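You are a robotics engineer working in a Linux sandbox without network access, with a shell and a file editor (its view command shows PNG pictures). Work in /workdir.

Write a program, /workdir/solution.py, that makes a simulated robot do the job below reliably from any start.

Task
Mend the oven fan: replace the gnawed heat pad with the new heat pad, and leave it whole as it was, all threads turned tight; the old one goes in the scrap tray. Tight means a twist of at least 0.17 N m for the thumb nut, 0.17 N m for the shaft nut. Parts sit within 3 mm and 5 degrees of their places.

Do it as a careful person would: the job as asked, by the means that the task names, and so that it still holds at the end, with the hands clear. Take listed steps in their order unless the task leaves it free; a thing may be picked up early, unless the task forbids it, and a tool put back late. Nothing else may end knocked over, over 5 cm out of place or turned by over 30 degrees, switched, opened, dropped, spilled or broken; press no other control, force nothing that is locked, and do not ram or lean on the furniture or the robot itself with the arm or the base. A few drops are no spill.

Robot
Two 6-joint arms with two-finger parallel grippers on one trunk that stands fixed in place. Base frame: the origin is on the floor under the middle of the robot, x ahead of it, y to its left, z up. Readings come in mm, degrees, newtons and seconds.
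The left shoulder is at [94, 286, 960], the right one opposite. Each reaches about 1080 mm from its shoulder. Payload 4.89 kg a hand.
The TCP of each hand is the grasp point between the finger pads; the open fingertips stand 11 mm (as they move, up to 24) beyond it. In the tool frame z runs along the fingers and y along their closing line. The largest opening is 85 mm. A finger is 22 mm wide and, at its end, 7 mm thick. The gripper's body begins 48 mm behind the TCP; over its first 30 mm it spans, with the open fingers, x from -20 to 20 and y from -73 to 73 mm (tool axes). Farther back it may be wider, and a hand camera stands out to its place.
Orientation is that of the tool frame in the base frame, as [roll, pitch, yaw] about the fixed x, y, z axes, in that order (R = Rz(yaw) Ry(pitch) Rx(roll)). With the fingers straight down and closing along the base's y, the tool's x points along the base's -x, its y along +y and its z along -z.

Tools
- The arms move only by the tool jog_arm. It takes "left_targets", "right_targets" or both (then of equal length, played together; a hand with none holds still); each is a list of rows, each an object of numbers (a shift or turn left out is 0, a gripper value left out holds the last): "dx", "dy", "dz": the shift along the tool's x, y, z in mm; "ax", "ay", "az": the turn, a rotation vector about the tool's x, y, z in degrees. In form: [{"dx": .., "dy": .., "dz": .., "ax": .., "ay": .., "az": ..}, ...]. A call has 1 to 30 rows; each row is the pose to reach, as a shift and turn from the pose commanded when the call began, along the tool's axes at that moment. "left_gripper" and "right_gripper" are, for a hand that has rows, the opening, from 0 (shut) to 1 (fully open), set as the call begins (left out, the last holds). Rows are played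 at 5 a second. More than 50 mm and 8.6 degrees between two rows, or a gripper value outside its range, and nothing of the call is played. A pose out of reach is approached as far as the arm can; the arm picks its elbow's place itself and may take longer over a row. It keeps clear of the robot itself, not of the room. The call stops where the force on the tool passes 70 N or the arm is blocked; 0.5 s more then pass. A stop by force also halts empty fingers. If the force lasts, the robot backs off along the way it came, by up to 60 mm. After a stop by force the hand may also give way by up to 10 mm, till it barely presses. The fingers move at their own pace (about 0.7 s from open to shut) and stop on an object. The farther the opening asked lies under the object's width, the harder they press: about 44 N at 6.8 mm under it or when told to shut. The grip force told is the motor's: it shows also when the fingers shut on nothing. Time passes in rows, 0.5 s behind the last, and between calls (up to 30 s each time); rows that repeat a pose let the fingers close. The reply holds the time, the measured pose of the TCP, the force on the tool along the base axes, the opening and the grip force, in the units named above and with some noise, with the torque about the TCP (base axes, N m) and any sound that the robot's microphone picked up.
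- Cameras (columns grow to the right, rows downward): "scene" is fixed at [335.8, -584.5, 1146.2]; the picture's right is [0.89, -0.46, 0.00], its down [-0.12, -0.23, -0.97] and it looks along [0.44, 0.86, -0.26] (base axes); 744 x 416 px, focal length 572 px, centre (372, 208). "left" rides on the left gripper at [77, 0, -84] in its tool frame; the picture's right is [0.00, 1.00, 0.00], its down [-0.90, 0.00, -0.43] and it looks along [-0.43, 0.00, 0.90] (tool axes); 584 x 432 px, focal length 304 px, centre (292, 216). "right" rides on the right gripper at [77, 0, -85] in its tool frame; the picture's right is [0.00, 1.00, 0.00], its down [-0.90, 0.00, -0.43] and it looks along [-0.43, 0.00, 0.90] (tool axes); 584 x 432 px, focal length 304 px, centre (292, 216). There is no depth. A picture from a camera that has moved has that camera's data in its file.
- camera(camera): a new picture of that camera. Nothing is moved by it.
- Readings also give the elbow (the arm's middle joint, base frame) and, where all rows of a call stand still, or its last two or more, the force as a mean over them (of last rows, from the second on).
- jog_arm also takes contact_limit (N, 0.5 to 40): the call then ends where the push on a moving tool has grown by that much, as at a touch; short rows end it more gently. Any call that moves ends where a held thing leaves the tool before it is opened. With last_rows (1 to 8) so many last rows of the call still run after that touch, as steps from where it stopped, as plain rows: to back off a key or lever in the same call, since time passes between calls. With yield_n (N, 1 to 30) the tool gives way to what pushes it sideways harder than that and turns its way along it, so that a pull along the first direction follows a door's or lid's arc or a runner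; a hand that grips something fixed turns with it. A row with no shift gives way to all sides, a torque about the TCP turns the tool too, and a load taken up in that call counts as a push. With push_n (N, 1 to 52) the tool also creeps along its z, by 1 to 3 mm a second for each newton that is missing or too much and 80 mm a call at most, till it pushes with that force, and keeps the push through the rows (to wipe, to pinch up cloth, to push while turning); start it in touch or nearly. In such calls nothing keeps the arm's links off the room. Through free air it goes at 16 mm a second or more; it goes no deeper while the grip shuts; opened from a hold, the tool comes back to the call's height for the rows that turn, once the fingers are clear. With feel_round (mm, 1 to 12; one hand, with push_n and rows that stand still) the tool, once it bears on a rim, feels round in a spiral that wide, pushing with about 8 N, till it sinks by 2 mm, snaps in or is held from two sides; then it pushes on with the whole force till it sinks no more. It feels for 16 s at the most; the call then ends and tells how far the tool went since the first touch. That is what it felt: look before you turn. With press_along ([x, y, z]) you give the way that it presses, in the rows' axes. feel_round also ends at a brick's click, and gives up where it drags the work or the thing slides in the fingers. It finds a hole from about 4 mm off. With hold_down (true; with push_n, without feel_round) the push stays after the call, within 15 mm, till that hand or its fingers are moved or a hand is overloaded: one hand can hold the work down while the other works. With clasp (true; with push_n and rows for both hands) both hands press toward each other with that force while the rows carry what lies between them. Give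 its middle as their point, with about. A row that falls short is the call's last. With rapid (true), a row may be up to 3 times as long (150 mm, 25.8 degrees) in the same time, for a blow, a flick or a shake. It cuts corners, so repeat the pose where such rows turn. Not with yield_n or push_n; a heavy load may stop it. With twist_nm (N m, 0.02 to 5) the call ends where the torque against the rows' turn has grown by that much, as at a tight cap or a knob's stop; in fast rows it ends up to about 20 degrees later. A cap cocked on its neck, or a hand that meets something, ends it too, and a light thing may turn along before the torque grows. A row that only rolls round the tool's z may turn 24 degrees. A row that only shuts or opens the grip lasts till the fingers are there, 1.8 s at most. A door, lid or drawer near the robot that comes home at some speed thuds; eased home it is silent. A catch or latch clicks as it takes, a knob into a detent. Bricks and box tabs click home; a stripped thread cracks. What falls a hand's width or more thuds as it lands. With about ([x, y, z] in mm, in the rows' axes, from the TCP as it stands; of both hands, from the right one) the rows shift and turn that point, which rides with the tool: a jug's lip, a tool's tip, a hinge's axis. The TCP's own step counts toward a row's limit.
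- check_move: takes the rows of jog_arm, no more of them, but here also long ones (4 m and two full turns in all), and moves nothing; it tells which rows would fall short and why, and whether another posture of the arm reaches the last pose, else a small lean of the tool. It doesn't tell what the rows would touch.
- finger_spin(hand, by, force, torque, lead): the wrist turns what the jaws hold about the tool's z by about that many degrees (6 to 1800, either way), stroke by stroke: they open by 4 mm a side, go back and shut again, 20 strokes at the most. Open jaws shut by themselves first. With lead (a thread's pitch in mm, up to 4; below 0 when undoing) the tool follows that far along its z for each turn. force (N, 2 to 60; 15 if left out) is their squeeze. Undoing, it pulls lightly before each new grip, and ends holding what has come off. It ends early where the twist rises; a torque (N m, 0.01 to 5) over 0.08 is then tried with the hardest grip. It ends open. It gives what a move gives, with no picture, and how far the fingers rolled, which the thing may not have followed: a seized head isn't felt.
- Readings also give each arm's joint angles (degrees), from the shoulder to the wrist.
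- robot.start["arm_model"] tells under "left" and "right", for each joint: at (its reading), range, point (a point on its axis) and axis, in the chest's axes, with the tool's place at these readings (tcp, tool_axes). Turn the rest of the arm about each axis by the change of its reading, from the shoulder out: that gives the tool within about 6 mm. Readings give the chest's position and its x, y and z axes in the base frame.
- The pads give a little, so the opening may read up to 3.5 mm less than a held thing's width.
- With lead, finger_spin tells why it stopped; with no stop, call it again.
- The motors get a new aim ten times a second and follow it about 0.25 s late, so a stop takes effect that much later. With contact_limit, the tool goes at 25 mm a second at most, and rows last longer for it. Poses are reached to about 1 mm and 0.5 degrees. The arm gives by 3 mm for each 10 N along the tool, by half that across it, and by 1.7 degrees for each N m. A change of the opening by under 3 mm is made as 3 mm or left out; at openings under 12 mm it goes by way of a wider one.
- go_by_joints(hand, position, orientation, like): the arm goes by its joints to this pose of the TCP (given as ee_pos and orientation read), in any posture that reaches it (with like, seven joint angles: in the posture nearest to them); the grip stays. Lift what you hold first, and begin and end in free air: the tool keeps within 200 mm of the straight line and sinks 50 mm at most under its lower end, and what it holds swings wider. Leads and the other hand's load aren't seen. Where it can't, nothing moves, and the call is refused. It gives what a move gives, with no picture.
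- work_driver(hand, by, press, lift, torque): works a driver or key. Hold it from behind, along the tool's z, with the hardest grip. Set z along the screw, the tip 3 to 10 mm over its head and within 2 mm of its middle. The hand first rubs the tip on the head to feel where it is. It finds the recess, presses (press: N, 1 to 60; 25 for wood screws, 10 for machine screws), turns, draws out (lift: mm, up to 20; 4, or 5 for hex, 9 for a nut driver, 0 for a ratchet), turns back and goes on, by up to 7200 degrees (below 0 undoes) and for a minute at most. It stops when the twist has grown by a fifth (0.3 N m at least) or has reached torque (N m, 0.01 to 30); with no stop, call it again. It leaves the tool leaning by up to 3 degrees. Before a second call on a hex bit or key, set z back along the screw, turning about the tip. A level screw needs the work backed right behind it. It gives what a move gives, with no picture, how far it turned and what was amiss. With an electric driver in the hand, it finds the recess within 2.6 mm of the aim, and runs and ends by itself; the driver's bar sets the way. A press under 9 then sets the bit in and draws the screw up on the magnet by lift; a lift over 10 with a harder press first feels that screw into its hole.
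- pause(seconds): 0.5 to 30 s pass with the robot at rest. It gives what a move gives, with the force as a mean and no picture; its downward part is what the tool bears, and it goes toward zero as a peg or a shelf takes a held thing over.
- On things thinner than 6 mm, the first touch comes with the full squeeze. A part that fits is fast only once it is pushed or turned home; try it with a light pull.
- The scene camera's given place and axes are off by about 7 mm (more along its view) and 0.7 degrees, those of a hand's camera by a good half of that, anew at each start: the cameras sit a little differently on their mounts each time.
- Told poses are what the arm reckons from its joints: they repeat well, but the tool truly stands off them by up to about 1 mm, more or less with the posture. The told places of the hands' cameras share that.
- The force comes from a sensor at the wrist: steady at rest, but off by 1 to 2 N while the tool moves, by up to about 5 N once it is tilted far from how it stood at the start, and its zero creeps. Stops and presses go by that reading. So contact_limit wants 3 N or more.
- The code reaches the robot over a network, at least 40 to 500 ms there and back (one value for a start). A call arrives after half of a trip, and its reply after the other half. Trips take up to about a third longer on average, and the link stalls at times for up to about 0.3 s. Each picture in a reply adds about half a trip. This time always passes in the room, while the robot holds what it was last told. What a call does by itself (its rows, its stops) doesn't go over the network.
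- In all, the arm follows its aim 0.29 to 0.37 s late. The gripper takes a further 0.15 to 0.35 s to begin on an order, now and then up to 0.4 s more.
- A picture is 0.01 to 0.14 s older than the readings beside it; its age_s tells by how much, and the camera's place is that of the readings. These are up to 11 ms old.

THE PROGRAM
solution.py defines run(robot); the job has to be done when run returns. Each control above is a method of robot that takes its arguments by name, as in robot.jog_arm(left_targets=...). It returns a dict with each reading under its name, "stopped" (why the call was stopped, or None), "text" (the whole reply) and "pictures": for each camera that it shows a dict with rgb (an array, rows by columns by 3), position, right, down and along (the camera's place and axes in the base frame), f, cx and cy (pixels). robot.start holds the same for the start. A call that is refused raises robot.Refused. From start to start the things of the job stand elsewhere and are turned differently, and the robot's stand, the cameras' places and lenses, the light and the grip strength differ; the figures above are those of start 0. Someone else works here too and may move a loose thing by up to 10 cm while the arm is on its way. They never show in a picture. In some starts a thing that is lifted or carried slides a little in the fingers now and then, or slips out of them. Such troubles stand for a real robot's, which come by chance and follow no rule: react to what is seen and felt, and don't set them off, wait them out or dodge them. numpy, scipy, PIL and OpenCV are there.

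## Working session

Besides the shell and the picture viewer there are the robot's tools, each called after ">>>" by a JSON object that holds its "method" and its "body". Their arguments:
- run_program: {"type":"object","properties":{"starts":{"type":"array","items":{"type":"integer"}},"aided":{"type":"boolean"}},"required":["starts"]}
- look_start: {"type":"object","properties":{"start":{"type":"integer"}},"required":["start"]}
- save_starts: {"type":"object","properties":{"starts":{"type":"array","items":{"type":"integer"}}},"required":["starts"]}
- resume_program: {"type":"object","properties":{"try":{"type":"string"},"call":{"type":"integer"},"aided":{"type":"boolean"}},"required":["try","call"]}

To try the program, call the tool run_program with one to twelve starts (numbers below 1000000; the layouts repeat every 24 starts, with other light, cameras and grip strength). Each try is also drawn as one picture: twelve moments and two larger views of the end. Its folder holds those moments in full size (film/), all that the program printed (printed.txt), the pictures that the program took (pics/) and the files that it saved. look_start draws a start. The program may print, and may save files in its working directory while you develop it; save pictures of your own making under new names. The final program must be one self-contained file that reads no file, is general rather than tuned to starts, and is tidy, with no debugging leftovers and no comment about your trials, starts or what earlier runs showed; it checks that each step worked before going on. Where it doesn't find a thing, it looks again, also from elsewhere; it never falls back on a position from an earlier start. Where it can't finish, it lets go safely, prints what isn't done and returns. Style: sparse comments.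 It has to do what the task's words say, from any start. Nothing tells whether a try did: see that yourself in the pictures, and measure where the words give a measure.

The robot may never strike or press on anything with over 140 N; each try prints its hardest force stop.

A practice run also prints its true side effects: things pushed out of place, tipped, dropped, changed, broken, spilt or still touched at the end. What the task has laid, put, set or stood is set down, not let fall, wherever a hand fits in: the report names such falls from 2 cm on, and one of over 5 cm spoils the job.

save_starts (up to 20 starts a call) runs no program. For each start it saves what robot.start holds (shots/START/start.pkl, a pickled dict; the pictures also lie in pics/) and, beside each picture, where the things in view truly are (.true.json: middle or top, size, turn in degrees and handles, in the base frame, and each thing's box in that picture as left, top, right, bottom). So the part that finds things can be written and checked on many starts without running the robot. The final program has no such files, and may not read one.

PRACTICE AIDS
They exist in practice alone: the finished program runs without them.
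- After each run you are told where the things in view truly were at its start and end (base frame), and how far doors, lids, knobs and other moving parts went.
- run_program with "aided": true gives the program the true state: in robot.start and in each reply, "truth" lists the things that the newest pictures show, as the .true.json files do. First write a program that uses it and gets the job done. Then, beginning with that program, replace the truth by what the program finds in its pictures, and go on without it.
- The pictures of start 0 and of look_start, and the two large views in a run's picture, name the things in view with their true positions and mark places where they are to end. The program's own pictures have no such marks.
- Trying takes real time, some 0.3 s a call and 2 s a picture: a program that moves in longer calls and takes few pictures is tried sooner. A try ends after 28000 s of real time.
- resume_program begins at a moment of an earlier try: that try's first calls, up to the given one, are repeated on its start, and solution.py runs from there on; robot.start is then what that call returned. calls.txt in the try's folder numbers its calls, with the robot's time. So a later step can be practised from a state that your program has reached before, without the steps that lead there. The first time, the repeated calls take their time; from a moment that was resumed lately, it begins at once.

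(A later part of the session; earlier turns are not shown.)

```bash
cd /workdir && cat src/d_arm.py src/d_scene.py
```

```text
# The arm

ROW_KEYS = ('dx', 'dy', 'dz', 'ax', 'ay', 'az')
MAX_SWING = 166.0
MAX_STRETCH = 811.0
SHOULDER, WRIST_LINK, HAND = 134.0, 100.0, 242.0


class Arm:
    def __init__(self, robot, hand):
        self.robot, self.hand = robot, hand
        self.side = 1 if hand == 'left' else -1
        start = robot.start
        self.base = start['chest position'] + np.array(start['arm_model'][hand]['point'][0]) @ start['chest axes']
        self.mount = np.eye(4)
        self.read(start)
        self.home = self.aim = self.tool

    def read(self, reply):
        roll, pitch, yaw = reply[f'{self.hand}_orientation']
        self.tool = frame(*reply[f'{self.hand}_ee_pos'], yaw, pitch, roll)
        self.force = np.array(reply[f'{self.hand}_ft_force'])
        self.moment = reply[f'{self.hand}_moment'][2]
        self.width = reply[f'{self.hand}_width']
        self.stopped = reply['stopped'] or ('out of reach' if 'out of reach' in reply['text'] else '')

    def look(self):
        picture = self.robot.camera(camera=self.hand)['pictures'][self.hand]
        return View(picture, self.tool, self.width, self.mount)

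    def bearing(self, pose):
        """The heading of upper arm and forearm when the wrist is over this place."""
        x, y, _ = pose[:3, 3] - self.base
        return np.degrees(np.arctan2(y, x) + self.side * np.arcsin(SHOULDER / max(np.hypot(x, y), SHOULDER)))

    def wrist(self, tool):
        """The forearm's end, and the two directions by which the wrist leads from there to the hand."""
        middle = backed(tool, HAND)
        heading = np.radians(self.bearing(middle))
        across = np.array([-np.sin(heading), np.cos(heading), 0])
        link = np.cross(tool[:3, 2], across)
        link /= norm(link)
        return middle[:3, 3] - WRIST_LINK * link + self.side * SHOULDER * across, -self.side * across, link

    def swing(self, tool):
        """The angle of the last joint."""
        x, y, _ = -self.wrist(tool)[2] @ tool[:3, :3]
        return np.degrees(np.arctan2(y, x))

    def swung(self, tool, swing):
        return tool @ frame(yaw=self.swing(tool) - swing)

    def slid(self, tool, by):
        """The pose shifted, with the last joint at rest."""
        return self.swung(shifted(tool, by), self.swing(tool))

    def stretch(self, tool):
        """The span of upper arm and forearm that the pose needs."""
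        return norm(self.wrist(tool)[0] - self.base)

    def balls(self, tool, width):
        """The hand and the forearm as balls."""
        end, across, _ = self.wrist(tool)
        elbow = (end + self.base) / 2 + UP * np.sqrt(max(408 ** 2 - norm(end - self.base) ** 2 / 4, 0))
        points = np.vstack([end + np.outer((65, SHOULDER), across), np.linspace(end, elbow, 7)[:5]])
        return np.vstack([placed(tool, hand_balls(round(width))), np.c_[points, np.full(len(points), 60)]])

    def within_reach(self, tool, headroom=0.0, about=0.0):
        """The pose, leaned outward about a point on the tool's axis if the arm is too short for it."""
        axis = -frame(yaw=self.bearing(tool))[:3, 1]
        for lean in np.arange(0, 41, 0.5):
            leaned = turned(tool, lean * axis, backed(tool, -about)[:3, 3])
            if self.stretch(raised(leaned, headroom)) < MAX_STRETCH:
                break
        return leaned

    def jog(self, steps, width=None, **options):
        options[f'{self.hand}_targets'] = [dict(zip(ROW_KEYS, map(float, step))) for step in steps]
        if width is not None:
            options[f'{self.hand}_gripper'] = float(np.clip(width / FULL_OPENING, 0, 1))
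        self.read(self.robot.jog_arm(**options))
        # Rows count from the commanded pose. It is followed here, and corrected by the readings after free moves.
        self.aim = self.aim @ twist(steps[-1])
        error = step_between(self.aim, self.tool)
        if 'push_n' not in options and norm(error) > 12:
            self.stopped = self.stopped or 'off its course'
        if self.stopped or 'push_n' in options or (norm(self.force) < 2.5 and norm(error[:3]) > 3.2):
            self.aim = self.tool
        elif norm(self.force) < 3.5 and norm(steps[-1][:3]) > 15:
            self.aim = self.aim @ twist(0.3 * error)

    def grip(self, width):
        self.jog([np.zeros(6)], width)

    def path(self, start, goal, step):
        """Poses along a straight line, with the last joint turning the way that its range allows."""
        shift, lean = goal[:3, 3] - start[:3, 3], turn_between(start[:3, 2], goal[:3, 2])
        first, turn = self.swing(start), self.swing(goal) - self.swing(start)

        def pose_at(share):
            return self.swung(shifted(turned(start, share * lean, start[:3, 3]), share * shift), first + share * turn)

        count = int(max(norm(shift) / step, np.hypot(turn, norm(lean)) / 12)) + 1
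        while True:
            poses = [pose_at(share) for share in np.linspace(0, 1, count + 1)]
            widest = max(norm(step_between(a, b)[3:]) for a, b in zip(poses, poses[1:]))
            if widest < 7.8:
                return poses[1:]
            count = int(count * widest / 7.8) + 1

    def follow(self, poses, width=None, **options):
        """Returns whether the last pose was reached without a stop."""
        while poses:
            steps = [step_between(self.aim, pose) for pose in poses[:30]]
            if norm(steps[0][3:]) > 8.4:
                poses = self.path(self.aim, poses[0], 30) + poses[1:]
                continue
            count = next((i for i, step in enumerate(steps) if norm(step[3:]) > 165), len(steps))
            self.jog(steps[:count], width, **options)
            if self.stopped:
                return False
            poses = poses[count:]
        return True

    def move(self, goal, width=None, step=30.0, **options):
        return self.follow(self.path(self.aim, goal, step), width, **options)

    def rise(self, by, step=20.0, **options):
        return self.move(self.within_reach(raised(self.aim, by)), step=step, **options)

    def back_off(self, by, step=20.0, **options):
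        return self.move(self.within_reach(backed(self.aim, by)), step=step, **options)

    def feel_to(self, goal, force, slow, back=UP):
        """Go to the goal from behind, slowly at the end, till something is touched. Returns the way left."""
        before = shifted(goal, back * np.clip((self.aim - goal)[:3, 3] @ back, 0, slow))
        self.follow(self.path(self.aim, before, 5) + self.path(before, goal, 1.8), contact_limit=force)
        return (self.tool - goal)[:3, 3] @ back

    def roll(self, angle, rise, pace=23, **options):
        """Turn about the tool's axis, anticlockwise from above, while rising."""
        count = int(abs(angle) / pace) + 1
        self.jog(np.linspace(0, (0, 0, -rise, 0, 0, -angle), count + 1)[1:], **options)

    def hop_to(self, goal, lift=13.0):
        """Lift, turn about the tool's axis and come down at the goal."""
        angle = self.swing(goal) - self.swing(self.aim)
        shift, up = np.r_[step_between(self.aim, goal)[:3], 0, 0, 0], np.array([0, 0, -lift, 0, 0, 0])
        end = shift + (0, 0, 0, 0, 0, -angle)
        self.jog([up, *np.linspace(shift + up, end + up, int(abs(angle) / 23) + 2), end + up, end + up / 2, end])
        if self.stopped:
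            raise Unfinished(f'the hand was stopped while changing its grip ({self.stopped})')
        if abs(step_between(self.aim, goal)).max() > 0.5:
            self.move(goal)


# What is known of the bench and the things on it

class Scene:
    def __init__(self):
        self.fan = None
        self.blades = 0.0
        self.bare = np.zeros(PLAN_SIZE[::-1], bool)
        self.top = self.bare.copy()
        self.inland = self.outline = None
        self.shaft_nut = Part('shaft nut', SHAFT_NUT, 'black', 0, 24, 5, 0, 128)
        self.impeller = Part('impeller', IMPELLER, 'light', 45, 26, 6, 0, 110)
        self.thumb_nuts = [Part('thumb nut', THUMB_NUT, 'brass', 0, 24, 3, x, 86) for x in (-STUD, STUD)]
        self.plate = Part('clamp plate', PLATE, 'grey', 180, 56, 4.5, 0, 83)
        self.old_pad = Part('gnawed pad', PAD, 'brown', 180, 54, 3, 0, 70)
        self.new_pad = Part('new pad', PAD, 'white', 180, 54, 3, 0, 70, fitted=False)
        self.tray = Part('scrap tray', TRAY, 'red', 180, 118, fitted=False)
        self.parts = [self.shaft_nut, self.impeller, *self.thumb_nuts, self.plate, self.old_pad,
                      self.new_pad, self.tray]

    @property
    def bench(self):
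        return self.fan[2, 3]

    def seat(self, part):
        yaw = self.blades if part is self.impeller else 0
        return self.fan @ frame(part.offset, 0, part.level, yaw)

    def set_fan(self, fan, rotor):
        self.fan, self.blades = fan, wrap(yaw_of(rotor) - yaw_of(fan))
        for part in self.parts:
            if part.fitted:
                part.pose = self.seat(part)

    def is_on_pin(self, part):
        return part.pose[2, 3] > self.bench + 50 and apart(part.pose, self.seat(part)) < 6

    def is_in_tray(self, points):
        return self.tray.pose is not None and (abs(apply(inverse(self.tray.pose), points)[..., :2]) < (90, 60)).all()

    def floor_at(self, part, pose):
        return self.bench + 4 * (part is not self.tray and self.is_in_tray(pose[:3, 3]))

    def stands_on_bench(self, part):
        return tilt_of(part.pose) < 0.1 and part.pose[2, 3] < self.bench + 3

    def obstacles(self, but=None):
        return [(BRACKET, self.fan)] + [(TRAY_WALLS if part is self.tray else part.shape, part.pose)
                                        for part in self.parts if part.pose is not None and part is not but]

    def gaps(self, balls, but=None):
        """How far each ball is from the known things, up to 25 mm."""
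        gaps = np.full(len(balls), 25.0)
        for shape, pose in self.obstacles(but):
            local = apply(inverse(pose), balls[:, :3])
            near = (abs(local) < abs(shape.corners).max(0) + 25 + balls[:, 3:]).all(1)
            gaps[near] = np.minimum(gaps[near], shape.distance(local[near]) - balls[near, 3])
        return gaps

    def leeway(self, points):
        """How far the points are from the sides and the back of the known bench top."""
        front = -self.fan[:3, 1] * np.sign(self.fan[:3, 1] @ self.fan[:3, 3])
        before = np.maximum((points - self.fan[:3, 3]) @ front - 50, 0)
        return on_plan(self.inland, points - np.outer(before, front))

    def gap(self, balls, but=None):
        """How clear the balls are. What lies beside or behind the known bench top counts as a steep bank."""
        banks = 0.45 * (balls[:, 2] - self.bench) + 0.9 * np.maximum(self.leeway(balls[:, :3]), -130) - balls[:, 3] / 2
        return min(banks.min(), self.gaps(balls, but).min())

    def collides(self, part, pose):
        """Whether the part would lie deep in a known thing."""
        points = np.vstack([part.shape.rim * (scale, scale, 0.5) for scale in (0.95, 0.6)]) + part.shape.middle
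        return part is not self.tray and self.gaps(dots(apply(pose, points)), part).min() < -3

    def taken(self, margin):
        """The cells under the things whose places are known."""
        plan = np.zeros(self.bare.shape, np.uint8)
        for shape, pose in self.obstacles():
            fill(plan, to_cells(apply(pose, shape.corners)), 1, margin / CELL)
        return plan > 0

    def chart(self, view, under_things=False):
        """Note where the picture shows the bench to be bare, and so how far its top goes."""
        seen = np.prod([view.beside(shape.hulls, pose) for shape, pose in self.obstacles()
                        if pose is self.fan or pose[2, 3] > self.bench + 50], axis=0)
        bare = view.plan(seen * cv2.medianBlur(view.coloured('bench'), 3), self.bench) > 0.5
        rows, columns = np.indices(bare.shape)
        column, row = to_cells(view.camera[:3, 3])
        near = np.hypot(rows - row, columns - column) * CELL < 1.5 * (view.camera[2, 3] - self.bench)
        self.bare = np.where(near & (view.plan(seen, self.bench) > 0.99), bare, self.bare | bare)
        self.top |= tidied(self.bare, 5, 5) | (under_things and self.taken(10))
        self.inland = depth_in(tidied(self.top, 1, 15))
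        self.outline = PLAN_CORNER + CELL * np.argwhere(abs(self.inland - 20) < CELL)[::4, ::-1]

    def level_guesses(self, view, part):
        guesses = [raised(guess, self.floor_at(part, guess) - self.bench) for guess in view.spot(part, self.bench)]
        covered = any(other.fitted and not other.offset and other.level >= part.level
                      for other in self.parts if other is not part)
        return guesses if covered else guesses + [raised(self.seat(part), THREAD * part.is_nut)]

    def rate(self, views, part, guess, slack):
        """How well the part fits the pictures near the guess (0 if it doesn't), and at what pose."""
        if colour_share(views, part, guess) < 0.3:
            return 0.0, guess
        pose, support, _ = fit(views, part.shape, guess, slack)
        colour = colour_share(views, part, pose)
        outline = apply(pose, part.shape.rim + part.shape.middle)
        plausible = (np.median(on_plan(self.inland, outline)) > -20 and part.shape.lowest(pose) > self.bench - 3
                     and not self.collides(part, pose))
        return (support + 0.3 * colour) * (plausible and support > 0.35 and colour > 0.55), pose

    def accept(self, part, found, least):
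        """Take the best of the rated poses, turned as like the last one as the part's symmetry allows."""
        rating, pose = max(found, key=lambda result: result[0], default=(0, None))
        if rating > least:
            if tilt_of(pose) < 2:
                pose = frame(*pose[:3, 3], yaw_of(pose))
            if part.pose is not None and tilt_of(pose) < 45:
                turn = yaw_of(part.pose) - yaw_of(pose)
                pose = pose @ frame(yaw=turn - (wrap(turn, part.period) if part.period else 0))
            part.pose = pose
        return rating > least

    def locate(self, view, part):
        """Update the part's pose from one view. Returns whether it is seen."""
        view.screens = self.obstacles(part)
        guesses = [] if part.pose is None else [part.pose]
        if part.pose is None or tilt_of(part.pose) < 0.1:
            guesses += self.level_guesses(view, part)
        found = [self.rate([view], part, guess, part.slack) for guess in guesses]
        if part.pose is not None and found[0][0] > 0.5:
            found[0] = found[0][0] + 0.1, found[0][1]
        return self.accept(part, found, 0.5)

    def may_be_there(self, view, part):
        """Like locate, but content with a part that known things hide."""
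        view.screens = self.obstacles(part)
        return len(view.match_colour(part, part.pose)) < 50 or self.locate(view, part)

    def identify(self, views, part, centre):
        """Find the part, however it lies, in views from several sides. Returns whether it is seen."""
        for view in views:
            view.screens = self.obstacles(part)
        shape, found = part.shape, []
        level = [guess for view in views[-3:] for guess in self.level_guesses(view, part)]
        guesses = [] if part is self.tray else hunt(views, part, centre, self)
        guesses += [raised(guess, 8) for guess in level[-1:] if guess[2, 3] > self.bench + 50]
        if part.is_nut:
            attitudes = [(0, 0), (0, 180), *product(range(0, 360, 30), [90]), *product(range(0, 360, 60), (50, 130))]
            guesses = [frame(*apply(guess, shape.middle), *angles) @ frame(*-shape.middle)
                       for guess in guesses for angles in attitudes]
        elif shape is not PAD:
            guesses += [shape.flipped(guess) for guess in guesses]
        for guess in guesses + [part.pose] * (part.pose is not None):
            if part is self.impeller:
                guess = best_turn(views, shape, guess, 45)
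            found.append(self.rate(views, part, self.right_side_up(views, part, guess), FREE))
        found = sorted((result for result in found if result[0]), key=lambda result: -result[0])
        level += [shape.settled(pose, self.floor_at(part, pose)) for _, pose in found[:6]]
        for guess in distinct(level, shape, 1.5):
            rating, pose = self.rate(views, part, guess, FLAT)
            found.append((rating + 0.05, pose))
        found = [(rating, self.right_side_up(views, part, pose)) for rating, pose in found]
        return self.accept(part, [(rating - 0.06 * (tilt_of(pose) > 120), pose) for rating, pose in found], 0.65)

    def recheck(self, views, but):
        """Find anew the loose things that the views show to be gone from their places."""
        for part in self.parts:
            if part is not but and part.pose is not None and not part.fitted:
                for view in views:
                    view.screens = self.obstacles(part)
                matches = np.concatenate([view.match_colour(part, part.pose) for view in views])
                if len(matches) > 200 and matches.mean() < 0.5:
                    self.identify(views, part, part.pose)

    def right_side_up(self, views, part, pose):
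        """Choose among the poses that share one outline."""
        other = part.shape.flipped(pose)
        if part.shape is PAD and pose[2, 2] < 0:
            pose = other
        elif part is self.shaft_nut:
            pose = max(pose, other, key=lambda pose: hollowness(views, pose) + 0.15 * pose[2, 2])
        if part.is_nut and abs(pose[2, 2]) < 0.99:
            pose = frame(*pose[:3, 3], np.degrees(np.arctan2(pose[1, 2], pose[0, 2])), tilt_of(pose))
        return pose
```

```bash
cd /workdir && sed -n 1,340p src/e_job.py
```

```text
# The job

TIGHT, TIGHT_ENOUGH = 0.28, 0.22


class Job:
    def __init__(self, robot):
        self.arms = [Arm(robot, 'left'), Arm(robot, 'right')]
        self.scene = Scene()
        self.held = None        # the part in the hand,
        self.grasp = None       # and how it is held

    # Moving about

    def near_fan(self, ahead, aside, height, swing=0.0, lean=0.0):
        """A tool pose, given along and across the arm's bearing to the fan."""
        facing = frame(*self.scene.fan[:3, 3], self.arm.bearing(self.scene.fan))
        return self.arm.within_reach(facing @ pointing_down(ahead, aside, height, swing, lean))

    def clear_height(self, tool, width):
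        """The height from which on the hand at this place is clear of everything."""
        balls, bench = self.arm.balls(tool, width), self.scene.bench
        if self.held:
            balls = np.vstack([balls, dots(apply(self.load_at(tool), self.held.shape.samples[::3, :3]))])
        for height in bench + np.arange(230, 49, -10):
            lifted = balls + (0, 0, height - tool[2, 3], 0)
            if self.scene.gap(lifted) < 11 or underside(lifted) < bench + 25:
                break
        return height + 10

    def wall_gap(self, tool):
        """How far the forearm is from where a wall may stand: outside the box round the bench and the robot."""
        free = np.vstack([self.scene.outline] + [arm.base[:2] for arm in self.arms])
        offsets = (free - self.arm.wrist(tool)[0][:2]) @ self.scene.fan[:2, :2]
        return 20 + min(*offsets.max(0), *-offsets.min(0))

    def off_wall(self, tool, gap, most):
        """The pose moved toward the fan till the forearm keeps that gap."""
        inward = (self.scene.fan - tool)[:3, 3] * (1, 1, 0)
        for by in range(0, most + 1, 5):
            moved = self.arm.slid(tool, inward * by / max(norm(inward), most))
            if self.wall_gap(moved) >= gap:
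                break
        return moved

    def cleared(self, tool):
        """The pose moved, if need be, to where the hand and the forearm are clear."""
        tool = self.off_wall(tool, 80, 120)
        return self.arm.within_reach(raised(tool, max(0, self.clear_height(tool, FULL_OPENING) - tool[2, 3])))

    def route(self, goal, width):
        """Poses up, across and down to the goal. A load is turned at the end that is away from the fan."""
        arm = self.arm
        stops = [arm.aim, goal]
        if self.held and abs(arm.swing(goal) - arm.swing(arm.aim)) > 30:
            near, far = sorted(stops, key=lambda pose: apart(pose, self.scene.fan))
            stops.insert(1, arm.within_reach(arm.slid(near, (far - near)[:3, 3])))
        corners, gap = [arm.aim], min(65, self.wall_gap(arm.aim), self.wall_gap(goal)) - 1
        for start, end in zip(stops, stops[1:]):
            straight = [start] + arm.path(start, end, 10)
            poses = [self.off_wall(pose, gap, 250) for pose in straight]
            heights = np.array([max(self.clear_height(pose, width), pose[2, 3]) for pose in poses])
            tops, bends = ridge(heights), ridge(np.array(list(map(apart, straight, poses))))
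            corners += [arm.within_reach(raised(poses[i], np.interp(i, tops, heights[tops]) - poses[i][2, 3]))
                        for i in sorted({*tops, *bends})]
        if self.held:
            corners.insert(1, corners[1])
        return [pose for start, end in zip(corners, corners[1:] + [goal])
                for pose in arm.path(start, end, 28 if self.held else 40)]

    def travel(self, goal, width=None):
        arm = self.arm
        route = [arm.aim] + self.route(goal, max(arm.width, width or 0))
        arrived = arm.follow(route[1:], width)
        self.check_grip()
        if not arrived:
            reason, reached = arm.stopped, np.argmin([norm(step_between(arm.tool, pose)) for pose in route])
            arm.follow(route[:reached + 1][::-1][:6])
            raise Blocked(f'the arm was stopped on its way ({reason})')

    def clearance(self, tool, grasp, but=None):
        """The room round the hand at this pose and on its way there. No finger may reach over the tray's wall."""
        scene = self.scene
        shut, wide = (self.arm.balls(tool, width) for width in (grasp.width, grasp.opening))
        swept = np.vstack([wide - np.r_[by * tool[:3, 2], 0] for by in (0, 20, 45, 75)])
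        gap = min(scene.gap(swept, but), scene.gaps(shut, but).min() + 3)
        if not scene.is_in_tray(tool[:3, 3]):
            gap = min(gap, TRAY.distance(apply(inverse(scene.tray.pose), wide[:, :3])).min())
        return gap

    def strain(self, tool, grasp, but=None):
        """How ill the hand fits in at this pose."""
        arm, scene = self.arm, self.scene
        swing = arm.swing(tool)
        if abs(swing) > MAX_SWING or arm.stretch(tool) > MAX_STRETCH:
            return np.inf
        gap = self.clearance(tool, grasp, but)
        sunk = scene.bench + 1.2 - min(underside(arm.balls(tool, width)) for width in (grasp.width, grasp.opening))
        walled = np.interp(self.wall_gap(tool), (45, 70, 150), (100, 20, 0))
        folded = -tool[:3, 2] @ arm.wrist(tool)[1] - 0.65
        turn = abs(swing - arm.swing(arm.aim)) if self.held else 0
        return (8 * max(0, sunk) + 3 * max(0, 6 - gap) + max(0, 25 - gap) / 4
                + walled + 250 * max(0, folded) + abs(swing) / 60 + turn / 40)

    # Seeing

    def look(self):
        view = self.arm.look()
        if self.held:
            view.cover(self.held.shape, self.load_at(view.tool))
        self.scene.chart(view)
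        return view

    def look_from(self, tools):
        views = []
        for tool in tools:
            with suppress(Blocked):
                self.travel(tool, None if self.held else FULL_OPENING)
            views.append(self.look())
        return views

    def ring(self, centre, height, swings):
        """Views of a place from several sides."""
        facing = frame(*centre[:2, 3], self.scene.bench, self.arm.bearing(centre))
        return self.look_from(self.cleared(facing @ frame(yaw=swing) @ pointing_down(-60, 0, height))
                              for swing in swings)

    def search(self, part):
        """Look for the part where it was last, then round the fan, and make sure of it from close by."""
        scene = self.scene
        places = [self.near_fan(ahead, aside, 0) for ahead, aside in ((0, 0), (-50, -190), (-50, 190), (-50, -330))]
        for place in places if part.pose is None else [part.pose] + places:
            if on_plan(scene.inland, place[None, :3, 3]) > 0:
                views = self.ring(place, 230, (-120, 0, 120))
                scene.recheck(views, part)
                if scene.identify(views, part, place):
                    views = self.ring(part.pose, max(130, part.pose[2, 3] - scene.bench + 100), (135, 45, -45, -135))
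                    if scene.identify(views, part, part.pose):
                        return
        raise Unfinished(f'the {part.name} is not to be seen')

    def find_fan(self):
        for lean, yaw, rise in ((22, 0, 0), (22, 30, 0), (22, -30, 0), (8, 0, 40), (32, 15, 40), (32, -15, 40)):
            for arm in self.arms:
                arm.move(pointing_down(*raised(arm.home, rise)[:3, 3], yaw, lean), FULL_OPENING, 40)
                rotor, support = spot_rotor(arm.look())
                if support > 0.6 and self.confirm_fan(rotor):
                    return
        raise Unfinished('the fan is not to be seen')

    def confirm_fan(self, rotor):
        scene = self.scene
        self.arm, idle = sorted(self.arms, key=lambda arm: arm.stretch(pointing_down(*rotor[:3, 3])))
        idle.move(pointing_down(450, idle.side * 340, 1180), step=40)
        scene.fan = raised(rotor, -scene.impeller.level)
        self.arm.move(self.near_fan(-100, 0, 270, 0, 10), FULL_OPENING, 40)
        view = self.arm.look()
        rotor, support = spot_rotor(view)
        if support > 0.55:
            scene.fan = raised(rotor, -scene.impeller.level)
            self.calibrate([view], rotor)
        return support > 0.55

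    def calibrate(self, views, rotor):
        """Find the fan's place and the camera's true mount together, from views all round the impeller."""
        arm, scene = self.arm, self.scene
        for place in ((-30, 0, 200, 0, 25), (-50, 30, 205, -60), (-20, 0, 210, -115), (-30, 0, 200, -70, 20),
                      (-5, 0, 200, 0), (-30, 0, 200, 70, 20), (-20, 0, 210, 115), (-110, 0, 280, 60)):
            if not arm.move(self.near_fan(*place), step=40):
                raise Unfinished(f'the arm was stopped over the fan ({arm.stopped})')
            views.append(arm.look())
        for reach in (14, 3):
            rotor, support, arm.mount = fit(views, ROTOR, rotor, LEVEL, reach, calibrate=True)
        if support < 0.5:
            raise Unfinished('the fan could not be measured')
        for view in views:
            view.cover(ROTOR, rotor)
        clamp = raised(rotor, scene.plate.level - scene.impeller.level)
        clamp = fit(views, CLAMP, best_turn(views, CLAMP, clamp, 180), (0, 0, 0, 0, 0, 10))[0]
        fan = raised(clamp, -scene.plate.level)
        scene.set_fan(min(fan, fan @ frame(yaw=180), key=lambda pose: pose[0, 1]), rotor)
        for view in views:
            view.set_mount(arm.mount)
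            scene.chart(view, under_things=True)

    def measure_studs(self):
        """With the impeller off, the line of the thumb nuts and the side of the coil show."""
        scene = self.scene
        views = self.look_from(self.near_fan(0, 0, 185, swing) for swing in (-80, 0, 80))
        clamp, support, _ = fit(views, CLAMP, scene.seat(scene.plate), FLAT)
        if support < 0.4 or apart(clamp, scene.fan) > 4:
            raise Unfinished('the thumb nuts could not be measured')

        def bench_at_coil(fan):
            points = apply(fan, 0.8 * COIL.rim + COIL.middle + (0, 9, 0))[None]
            return sum(read(view.coloured('bench'), view.project(points)).sum() for view in views)

        fan = frame(*(scene.fan + clamp)[:2, 3] / 2, scene.bench, yaw_of(clamp))
        scene.set_fan(min(fan, fan @ frame(yaw=180), key=bench_at_coil), scene.seat(scene.impeller))

    def seat_error(self, part):
        """How far off its seat the part is seen to be, as (aside, up, turned)."""
        views, seat = [self.look()], self.scene.seat(part)
        if part.is_nut:
            start = best_of(views, part.shape, [raised(seat, by) for by in range(-2, 15)])
            pose, support, _ = fit(views, part.shape, start, (0, 0.5, 5, 0, 0, 0), 3)
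        else:
            pose, support, _ = fit(views, part.shape, seat, (5, 5, 5, 5, 5, 5))
        if support < 0.35 or colour_share(views, part, pose) < 0.5:
            return np.inf, np.inf, np.inf
        error = step_between(seat, pose)
        return norm(error[:2]), abs(error[2]), norm(error[3:])

    def is_seated(self, part):
        """Judged from where the hand is and, in case of doubt, from all round."""
        limits, seat = (2.8, 2.4, 3.5), self.scene.seat(part)
        if np.less(self.seat_error(part), limits).all():
            return True
        self.search(part)
        turn = 0 if part.is_nut else np.hypot(tilt_of(part.pose), wrap(yaw_of(part.pose) - yaw_of(seat), 180))
        return np.less((apart(part.pose, seat), abs(part.pose - seat)[2, 3], turn), limits).all()

    # Holding

    def load_at(self, tool):
        return tool @ inverse(self.grasp.tool)

    def tool_for(self, pose, headroom=30):
        return self.arm.within_reach(pose @ self.grasp.tool, headroom, inverse(self.grasp.tool)[2, 3])

    def strain_at(self, pose):
        tool = self.tool_for(pose)
        return self.strain(tool, self.grasp) + 2 * tilt_of(self.load_at(tool))

    def holds_squarely(self):
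        return lean_of(self.grasp.tool) < (12 if self.held.is_nut else 18)

    def take(self, part, pose, width):
        self.held, self.grasp = part, Grasp(inverse(pose) @ self.arm.tool, width, width + (8 if part.is_nut else 14))
        part.pose, part.fitted = None, False

    def release(self):
        part, self.held = self.held, None
        pose = self.load_at(self.arm.tool)
        part.pose = frame(*pose[:3, 3], yaw_of(pose))
        self.arm.grip(self.grasp.opening)

    def check_grip(self):
        part = self.held
        if part and (self.arm.width < self.grasp.width - 6 or 'left the tool' in self.arm.stopped):
            self.release()
            raise Slipped(f'the {part.name} slipped out of the fingers')

    def check_hold(self):
        """See whether the part has slid in the fingers, and where it is now."""
        self.check_grip()
        view, shape = self.arm.look(), self.held.shape
        believed = self.load_at(view.tool)
        if self.held.is_nut:
            slid, slack, least = [raised(believed, -z) for z in range(-4, 11)], (0, 0, 3, 0, 0, 0), 3.5
        else:
            pivot = view.tool @ frame(z=fingertip(view.width) - 8)
            slid = [pivot @ frame(x, 0, z, pitch=pitch) @ inverse(pivot) @ believed
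                    for x, z, pitch in product((0, -3, 3, -6, 6), (0, -3, 3, 6), range(-24, 25, 4))]
            slack, least = (8, 8, 8, 8, 8, 8), 1.5
        fits = [fit([view], shape, start, slack, 4)[:2] for start in (believed, best_of([view], shape, slid, 2.5))]
        pose, support = max(fits, key=lambda result: result[1])
        points = shape.edges(apply(inverse(pose), view.camera[:3, 3]))[0]
        moved = norm(view.project(apply(pose, points)) - view.project(apply(believed, points)), axis=1).mean()
        if support > 0.3 and moved > least:
            self.grasp.tool = inverse(pose) @ view.tool
        return moved > least

    # Picking up

    def choose_grasp(self, part, bound_for, failed):
        arm = self.arm

        def reaching(grasp):
            """The tool's pose, leaned as far as is needed here and where the part is bound for."""
            tool, about = grasp.tool, fingertip(grasp.width) - 6
            if bound_for is not None and lean_of(tool) < 20:
                tool = inverse(bound_for) @ arm.within_reach(bound_for @ tool, 30, about)
            return arm.within_reach(part.pose @ tool, 20, about)

        def trouble(grasp):
            if bound_for is not None and lean_of(grasp.tool) < 20:
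                if abs(arm.swing(bound_for @ grasp.tool)) > MAX_SWING - 10:
                    return np.inf
            tool = reaching(grasp)
            lean = norm(step_between(part.pose @ grasp.tool, tool)[3:])
            return self.strain(tool, grasp, part) + lean + 20 * likeness(tool, failed)

        leans = [lean_of(part.pose @ grasp.tool) for _, grasp in part.grasps]
        grasp = cheapest([(cost + lean / 6, grasp) for (cost, grasp), lean in zip(part.grasps, leans)
                          if lean < MAX_LEAN], trouble, 160)
        if grasp is None:
            raise Unfinished(f'the {part.name} lies where the hand does not fit')
        return replace(grasp, tool=inverse(part.pose) @ reaching(grasp))

    def approach(self, part, grasp):
        """Bring the open fingers round the part, looking on the way. Returns whether all was as expected."""
        for distance, tolerance in ((75, 25), (24, 5), (0, 5)):
            expected = part.pose
            goal = self.arm.within_reach(backed(expected @ grasp.tool, distance))
            if distance == 75:
                self.travel(goal, grasp.opening)
            elif self.arm.feel_to(goal, 4, 12 * (distance == 0), -goal[:3, 2]) > 2.5:
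                return False
            if not self.scene.may_be_there(self.look(), part):
                return False
            if abs(step_between(expected, part.pose)).max() > tolerance:
                return False
        return True

    def grab(self, part, grasp):
        """Shut the fingers and draw the part out. Returns whether it came along."""
        arm, start = self.arm, self.arm.aim
        arm.grip(grasp.width - 12)
        if not -4 < arm.width - grasp.width < 2.2:
            return False
        on_pin = self.scene.is_on_pin(part)
        pose = fit([arm.look()], part.shape, part.pose, part.slack, 8)[0]
        self.take(part, pose, grasp.width)
        if on_pin:
            free = arm.rise(max(5, self.scene.bench + part.guide + 3 - pose[2, 3]), 5, contact_limit=15)
        else:
            free = arm.back_off(20, 5, contact_limit=15)
        self.check_grip()
        if not free:
            arm.feel_to(start, 15, 3)
            self.release()
        return free

    def pry_up(self, part, grasp):
        """Pinch the impeller's rim. As the hand rises, the disc swings into line with the fingers."""
        arm = self.arm
```

```bash
cd /workdir && sed -n 340,680p src/e_job.py
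```

```text
        arm = self.arm
        arm.grip(0)
        if arm.rise(80, 3, contact_limit=20) and arm.width < 4:
            self.take(part, arm.tool @ inverse(grasp.lined_up), grasp.width)
        return self.held is part

    def drag_clear(self, part):
        """Press on a slab that lies too close to something, and slide it to where it has more room."""
        arm, scene = self.arm, self.scene
        outline = apply(part.pose, part.shape.rim + part.shape.middle)

        def room(way):
            points = np.vstack([outline + share * way for share in (0.3, 0.6, 1)])
            return np.minimum(scene.gaps(dots(points), part), on_plan(scene.inland, points)).sum()

        way, shut = max(at_height(circle(36), 0), key=room), Grasp(None, 0, 0)
        tips = [(abs(x) / 8, pointing_down(*apply(part.pose, part.shape.middle + (x, 0, 0)), yaw))
                for x, yaw in product((0, -30, 30), range(0, 360, 30))]
        tool = cheapest([(cost, arm.within_reach(backed(tip, fingertip(0)), 40, fingertip(0))) for cost, tip in tips],
                        lambda tool: self.strain(tool, shut, part) + self.strain(shifted(tool, way), shut, part), 200)
        if tool is not None:
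            self.travel(raised(tool, 40), 0)
            if arm.feel_to(raised(tool, -3), 4, 20) < 20:
                arm.move(shifted(arm.aim, way), step=3, push_n=7)
            arm.rise(40)
            self.search(part)

    def pick(self, part, bound_for):
        arm, failed = self.arm, []
        for attempt in range(10):
            pose, grasp = part.pose, self.choose_grasp(part, bound_for, failed)
            low = part.is_slab and abs(pose[2, 2]) > 0.8 and part.shape.lowest(pose) < self.scene.bench + 20
            grab = self.grab if grasp.lined_up is None else self.pry_up
            try:
                if low and attempt < 6 and (len(failed) > 1 or self.clearance(pose @ grasp.tool, grasp, part) < 0):
                    failed = failed[2:]
                    self.drag_clear(part)
                    continue
                if self.approach(part, grasp) and grab(part, grasp):
                    return
            except Blocked:
                failed.append(pose @ grasp.tool)
                continue
            arm.grip(grasp.opening)
            arm.back_off(max(0, 75 + (arm.aim - pose @ grasp.tool)[:3, 3] @ arm.aim[:3, 2]))
            if not self.scene.locate(self.look(), part) or abs(step_between(pose, part.pose)).max() < 3:
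                failed.append(pose @ grasp.tool)
                self.search(part)
        raise Unfinished(f'the {part.name} could not be picked up')

    def fetch(self, part, bound_for=None):
        if part.is_nut and self.scene.is_on_pin(part) and tilt_of(part.pose) < 15:
            self.unscrew(part)
        else:
            self.pick(part, bound_for)

    # Setting down

    def choose_spot(self, part, failed):
        """A bare place for the held part, near its seat and away from the bench's edges."""
        arm, scene, grasp = self.arm, self.scene, self.grasp
        stood = attitude(part.shape, grasp.tool, grasp.width)
        stood = np.eye(4) if stood is None else stood
        room = depth_in(tidied(scene.bare, 5, 3) & ~scene.taken(8))
        grid = np.mgrid[-390:391:15, -390:391:15].reshape(2, -1).T
        places = at_height(grid + scene.seat(part)[:2, 3], scene.bench)
        costs = (norm(grid, axis=1) + 5 * np.maximum(0, 120 - scene.leeway(places))
                 + (3 if part.is_nut else 1) * np.maximum(0, 120 - on_plan(scene.inland, places)))
        options = []
        for yaw in yaw_of(self.load_at(arm.tool)) + np.arange(0, 360, 30):
            spare = np.min([on_plan(room, places + frame(yaw=yaw)[:3, 0] * x) - radius for x, radius in part.room], 0)
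            total = costs / 12 + np.maximum(0, 15 - spare) / 3 + 2 * np.maximum(0, -spare)
            options += [(total[i], (places[i], yaw)) for i in np.flatnonzero(spare > -10)]

        def trouble(spot):
            tool = frame(*spot[0], spot[1]) @ stood @ grasp.tool
            if arm.stretch(raised(tool, 70)) > MAX_STRETCH:
                return np.inf
            return self.strain(tool, grasp) + 60 * likeness(tool, failed)

        spot = cheapest(options, trouble, 160)
        if spot is None:
            raise Unfinished(f'there is no room to put the {part.name} down')
        return frame(*spot[0], spot[1]) @ stood

    def set_down(self, pose):
        """Returns whether the held part came to rest at the pose's height; if so it is let go and looked at."""
        arm, part = self.arm, self.held
        self.travel(self.tool_for(raised(pose, 38), 0))
        self.check_hold()
        tool = self.tool_for(pose)
        tool = raised(tool, part.shape.lowest(pose) - part.shape.lowest(self.load_at(tool)))
        arm.move(raised(tool, 22), step=15)
        short = arm.feel_to(raised(tool, -6), 4, 14) - 6
        self.check_grip()
        if short > 7:
            arm.rise(30)
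            return False
        self.release()
        part.pose[2, 3] = pose[2, 3]
        arm.back_off(60)
        if tilt_of(pose) > 8 or not self.scene.locate(self.look(), part):
            self.search(part)
        return True

    def park(self, part):
        failed = []
        for _ in range(5):
            spot = self.choose_spot(part, failed)
            with suppress(Blocked):
                if self.set_down(spot):
                    return
                self.ring(self.arm.tool, 230, (-60, 60))
            failed.append(spot @ self.grasp.tool)
        raise Unfinished(f'the {part.name} could not be put down')

    def lay_in_tray(self, part):
        """Returns whether the held part was set down in the tray."""
        scene, tray = self.scene, self.scene.tray

        def trouble(place):
            return self.strain_at(tray.pose @ place)

        places = [(np.hypot(x, y) / 10, frame(x, y, 4, yaw)) for x, y, yaw in product((0, -8, 8), (0, -8, 8), (0, 180))]
        place = cheapest(places, trouble, np.inf)
        if place is None:
            return False
        # From right above, the part would hide the tray.
        beside = min((tray.pose @ place @ frame(0, y, 100) for y in (-90, 90)), key=partial(apart, self.arm.aim))
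        self.travel(self.cleared(beside @ self.grasp.tool))
        if not scene.locate(self.look(), tray):
            return False
        place = cheapest(places, trouble, np.inf)
        return place is not None and self.set_down(tray.pose @ place)

    def slip_over(self, part):
        """Lower the held part over its pins and let it go there. Returns whether it went down."""
        arm = self.arm
        rest = raised(self.scene.seat(part), THREAD * part.is_nut)
        turns = range(0, 360, 15) if part.is_nut else (0, 180) if part is self.scene.new_pad else (0,)
        rest = cheapest([(0, rest @ frame(yaw=yaw)) for yaw in turns],
                        lambda pose: self.strain_at(raised(pose, 10)), np.inf)
        if rest is None:
            return False
        lift = self.scene.bench + part.guide + 11 - rest[2, 3]
        for attempt in range(3):
            self.travel(raised(self.tool_for(rest, lift), lift))
            if self.check_hold():
                arm.move(raised(self.tool_for(rest, lift), lift))
            tool = self.tool_for(rest, lift)
            short = arm.feel_to(raised(tool, -4), 5, 18 if part.is_nut else 12) - 4
            self.check_grip()
            if short > 3 and (part.is_nut or attempt):
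                arm.jog([np.zeros(6)] * 2, push_n=8, feel_round=4 + attempt, press_along=list(-UP @ arm.aim[:3, :3]))
                self.check_grip()
            if arm.tool[2, 3] < tool[2, 3] + 3:
                self.release()
                return True
            arm.rise(tool[2, 3] + lift - arm.tool[2, 3], 8)
        return False

    # Threads

    def stroke_ends(self, nut):
        """The swings between which a nut is turned; at both, open fingers clear the plate's flanges."""
        swings = np.arange(-164, 165, 2)
        if nut.offset:
            across = self.arm.bearing(self.scene.seat(nut)) + swings - yaw_of(self.scene.fan)
            swings = swings[abs(wrap(across, 180)) > 50]
        return [swings[abs(swings - end).argmin()] for end in (-150, 150)]

    def turning_pose(self, nut, rise, swing):
        """A hand that has to lean holds the nut higher, to clear the plate and the shaft."""
        seat = frame(*nut.felt) @ self.scene.seat(nut)
        tool = pointing_down(*seat[:3, 3], self.arm.bearing(seat) + swing)
        tool = self.arm.within_reach(raised(tool, nut.grip + fingertip(nut.width)), 20, fingertip(nut.width) - 6)
        return raised(tool, max(rise, 0.45 * lean_of(tool)) + lean_of(tool) / 4)

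    def grip_nut(self, nut):
        self.arm.grip(nut.width - 12)
        if abs(self.arm.width - nut.width) > 4:
            self.arm.grip(nut.width + 15)
            raise Slipped(f'the {nut.name} is not between the fingers')

    def loosen_grip(self, nut):
        self.arm.grip(nut.width + 8)

    def turn_nut(self, nut, *stroke, **options):
        """One stroke. The pin pulls the hand toward its true place, which is noted."""
        self.arm.roll(*stroke, **options)
        nut.felt = np.clip(nut.felt + 0.6 * (self.arm.tool - self.arm.aim)[:2, 3], -3, 3)

    def lifts_freely(self):
        arm, start, low = self.arm, self.arm.aim, self.arm.tool[2, 3]
        arm.follow([raised(start, 3)] * 3)
        if arm.tool[2, 3] > low + 0.7 and arm.rise(6, 2, contact_limit=10):
            return True
        arm.move(start)
        return False

    def unscrew(self, nut):
        arm, (start, end) = self.arm, self.stroke_ends(nut)
        advance, rise = PITCH * (end - start) / 360, np.clip((nut.pose - self.scene.seat(nut))[2, 3], 0, THREAD)
        tool = self.turning_pose(nut, rise, start)
        self.travel(backed(tool, 26), nut.width + 10)
        if arm.feel_to(tool, 5, 8, -tool[:3, 2]) > 2.5:
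            raise Unfinished(f'the fingers do not get round the {nut.name}')
        for _ in range(round(2 * THREAD / advance)):
            self.grip_nut(nut)
            self.turn_nut(nut, end - start, min(advance, THREAD - rise))
            rise = min(rise + advance, THREAD)
            if rise > THREAD - 1.5 and self.lifts_freely():
                pose = frame(*backed(arm.tool, -nut.grip - fingertip(nut.width))[:3, 3], yaw_of(arm.tool))
                self.take(nut, fit([arm.look()], nut.shape, pose, (0.05, 0.5, 5, 0, 0, 0))[0], nut.width)
                return
            self.loosen_grip(nut)
            arm.hop_to(self.turning_pose(nut, rise, start))
        raise Unfinished(f'the {nut.name} does not come off')

    def tighten(self, nut):
        """Turn on in small steps while reading the twist. Returns whether it became tight."""
        arm, idle = self.arm, self.arm.moment
        self.grip_nut(nut)
        total = most = 0.0
        while total < 130 and most < TIGHT:
            angle = np.clip((TIGHT - arm.moment + idle) / 0.03, 3, 8)
            arm.jog([(0, 0, 0, 0, 0, angle)] * 3)
            total, most = total + angle, max(most, arm.moment - idle)
        self.loosen_grip(nut)
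        return most >= TIGHT_ENOUGH

    def screw_down(self, nut):
        """Turn the nut, which lies on its thread, till it is tight."""
        arm, (end, start) = self.arm, self.stroke_ends(nut)
        advance, rise, resisted, nut.felt = PITCH * (start - end) / 360, THREAD, False, (0, 0)
        arm.move(self.turning_pose(nut, rise, arm.swing(arm.aim)), step=5)
        for _ in range(round(4 * THREAD / advance)):
            arm.hop_to(self.turning_pose(nut, rise, start))
            if not resisted:
                self.grip_nut(nut)
                arm.jog([(0, 0, 1, 0, 0, 0)])
                self.turn_nut(nut, end - start, -min(advance, rise), 23 if rise > 1.5 else 11, twist_nm=0.1)
                resisted, rise = arm.stopped, max(rise - advance, 0)
                self.loosen_grip(nut)
            elif self.tighten(nut):
                return
            else:
                resisted = False
        raise Unfinished(f'the {nut.name} does not get tight')

    # Steps

    def survey(self):
        self.find_fan()
        views = self.look_from(self.near_fan(*place) for place in ((-110, 140, 260), (-110, 0, 260), (-130, -180, 260)))
        for part in (self.scene.tray, self.scene.new_pad):
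            if not self.scene.identify(views, part, self.scene.fan):
                self.search(part)
        self.scene.chart(views[-1], under_things=True)

    def remove(self, part):
        if not self.scene.stands_on_bench(part):
            self.fetch(part)
            self.park(part)
        return self.scene.stands_on_bench(part)

    def scrap(self, part):
        scene = self.scene
        self.fetch(part)
        if not (self.holds_squarely() and self.lay_in_tray(part)):
            self.park(part)
        if not scene.locate(self.look(), scene.tray):
            self.search(scene.tray)
        return tilt_of(part.pose) < 5 and scene.is_in_tray(apply(part.pose, part.shape.corners))

    def refit(self, part):
        seat = self.scene.seat(part)
        self.fetch(part, None if part is self.scene.new_pad else seat)
        if not (self.holds_squarely() and self.slip_over(part)):
            return False
        if part.is_nut:
            self.screw_down(part)
        self.arm.back_off(35 if part.is_nut else 45, 15)
        if self.is_seated(part):
            part.pose, part.fitted = seat, True
        return part.fitted

    def persist(self, step, part):
        """Try a step till it has worked. In between, the part is put down or looked for."""
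        for _ in range(10):
            try:
                with suppress(Blocked):
                    if step(part):
                        return
                if self.held:
                    self.park(part)
            except Slipped:
                self.search(part)
        raise Unfinished(f'all tries with the {part.name} failed')

    def steps(self):
        scene = self.scene
        stack = [scene.plate, *scene.thumb_nuts, scene.impeller, scene.shaft_nut]
        steps = [('find the fan, the new pad and the tray', self.survey)]
        for part in stack[::-1]:
            steps.append((f'take off the {part.name}', partial(self.persist, self.remove, part)))
            if part is scene.impeller:
                steps.append(('measure the studs', self.measure_studs))
        steps.append(('put the gnawed pad in the tray', partial(self.persist, self.scrap, scene.old_pad)))
        for part in [scene.new_pad] + stack:
            steps.append((f'fit the {part.name}', partial(self.persist, self.refit, part)))
        return steps

    def withdraw(self):
        if self.held:
            self.park(self.held)
        if self.scene.inland is not None:
            self.arm.grip(self.arm.width + 8)
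            self.arm.back_off(40)
            self.travel(self.near_fan(-200, 0, 280), FULL_OPENING)


def run(robot):
    job = Job(robot)
    steps = job.steps()
    try:
        while steps:
            steps[0][1]()
            steps.pop(0)
    except (Unfinished, Slipped, robot.Refused) as reason:
        print(f'Stopped: {reason}. Not done: {"; ".join(name for name, _ in steps)}.')
    try:
        job.withdraw()
    except (Unfinished, Slipped, robot.Refused) as reason:
        print(f'The hand could not be cleared: {reason}.')
    if not steps:
        print('The heat pad is replaced and the fan is whole again.')
```

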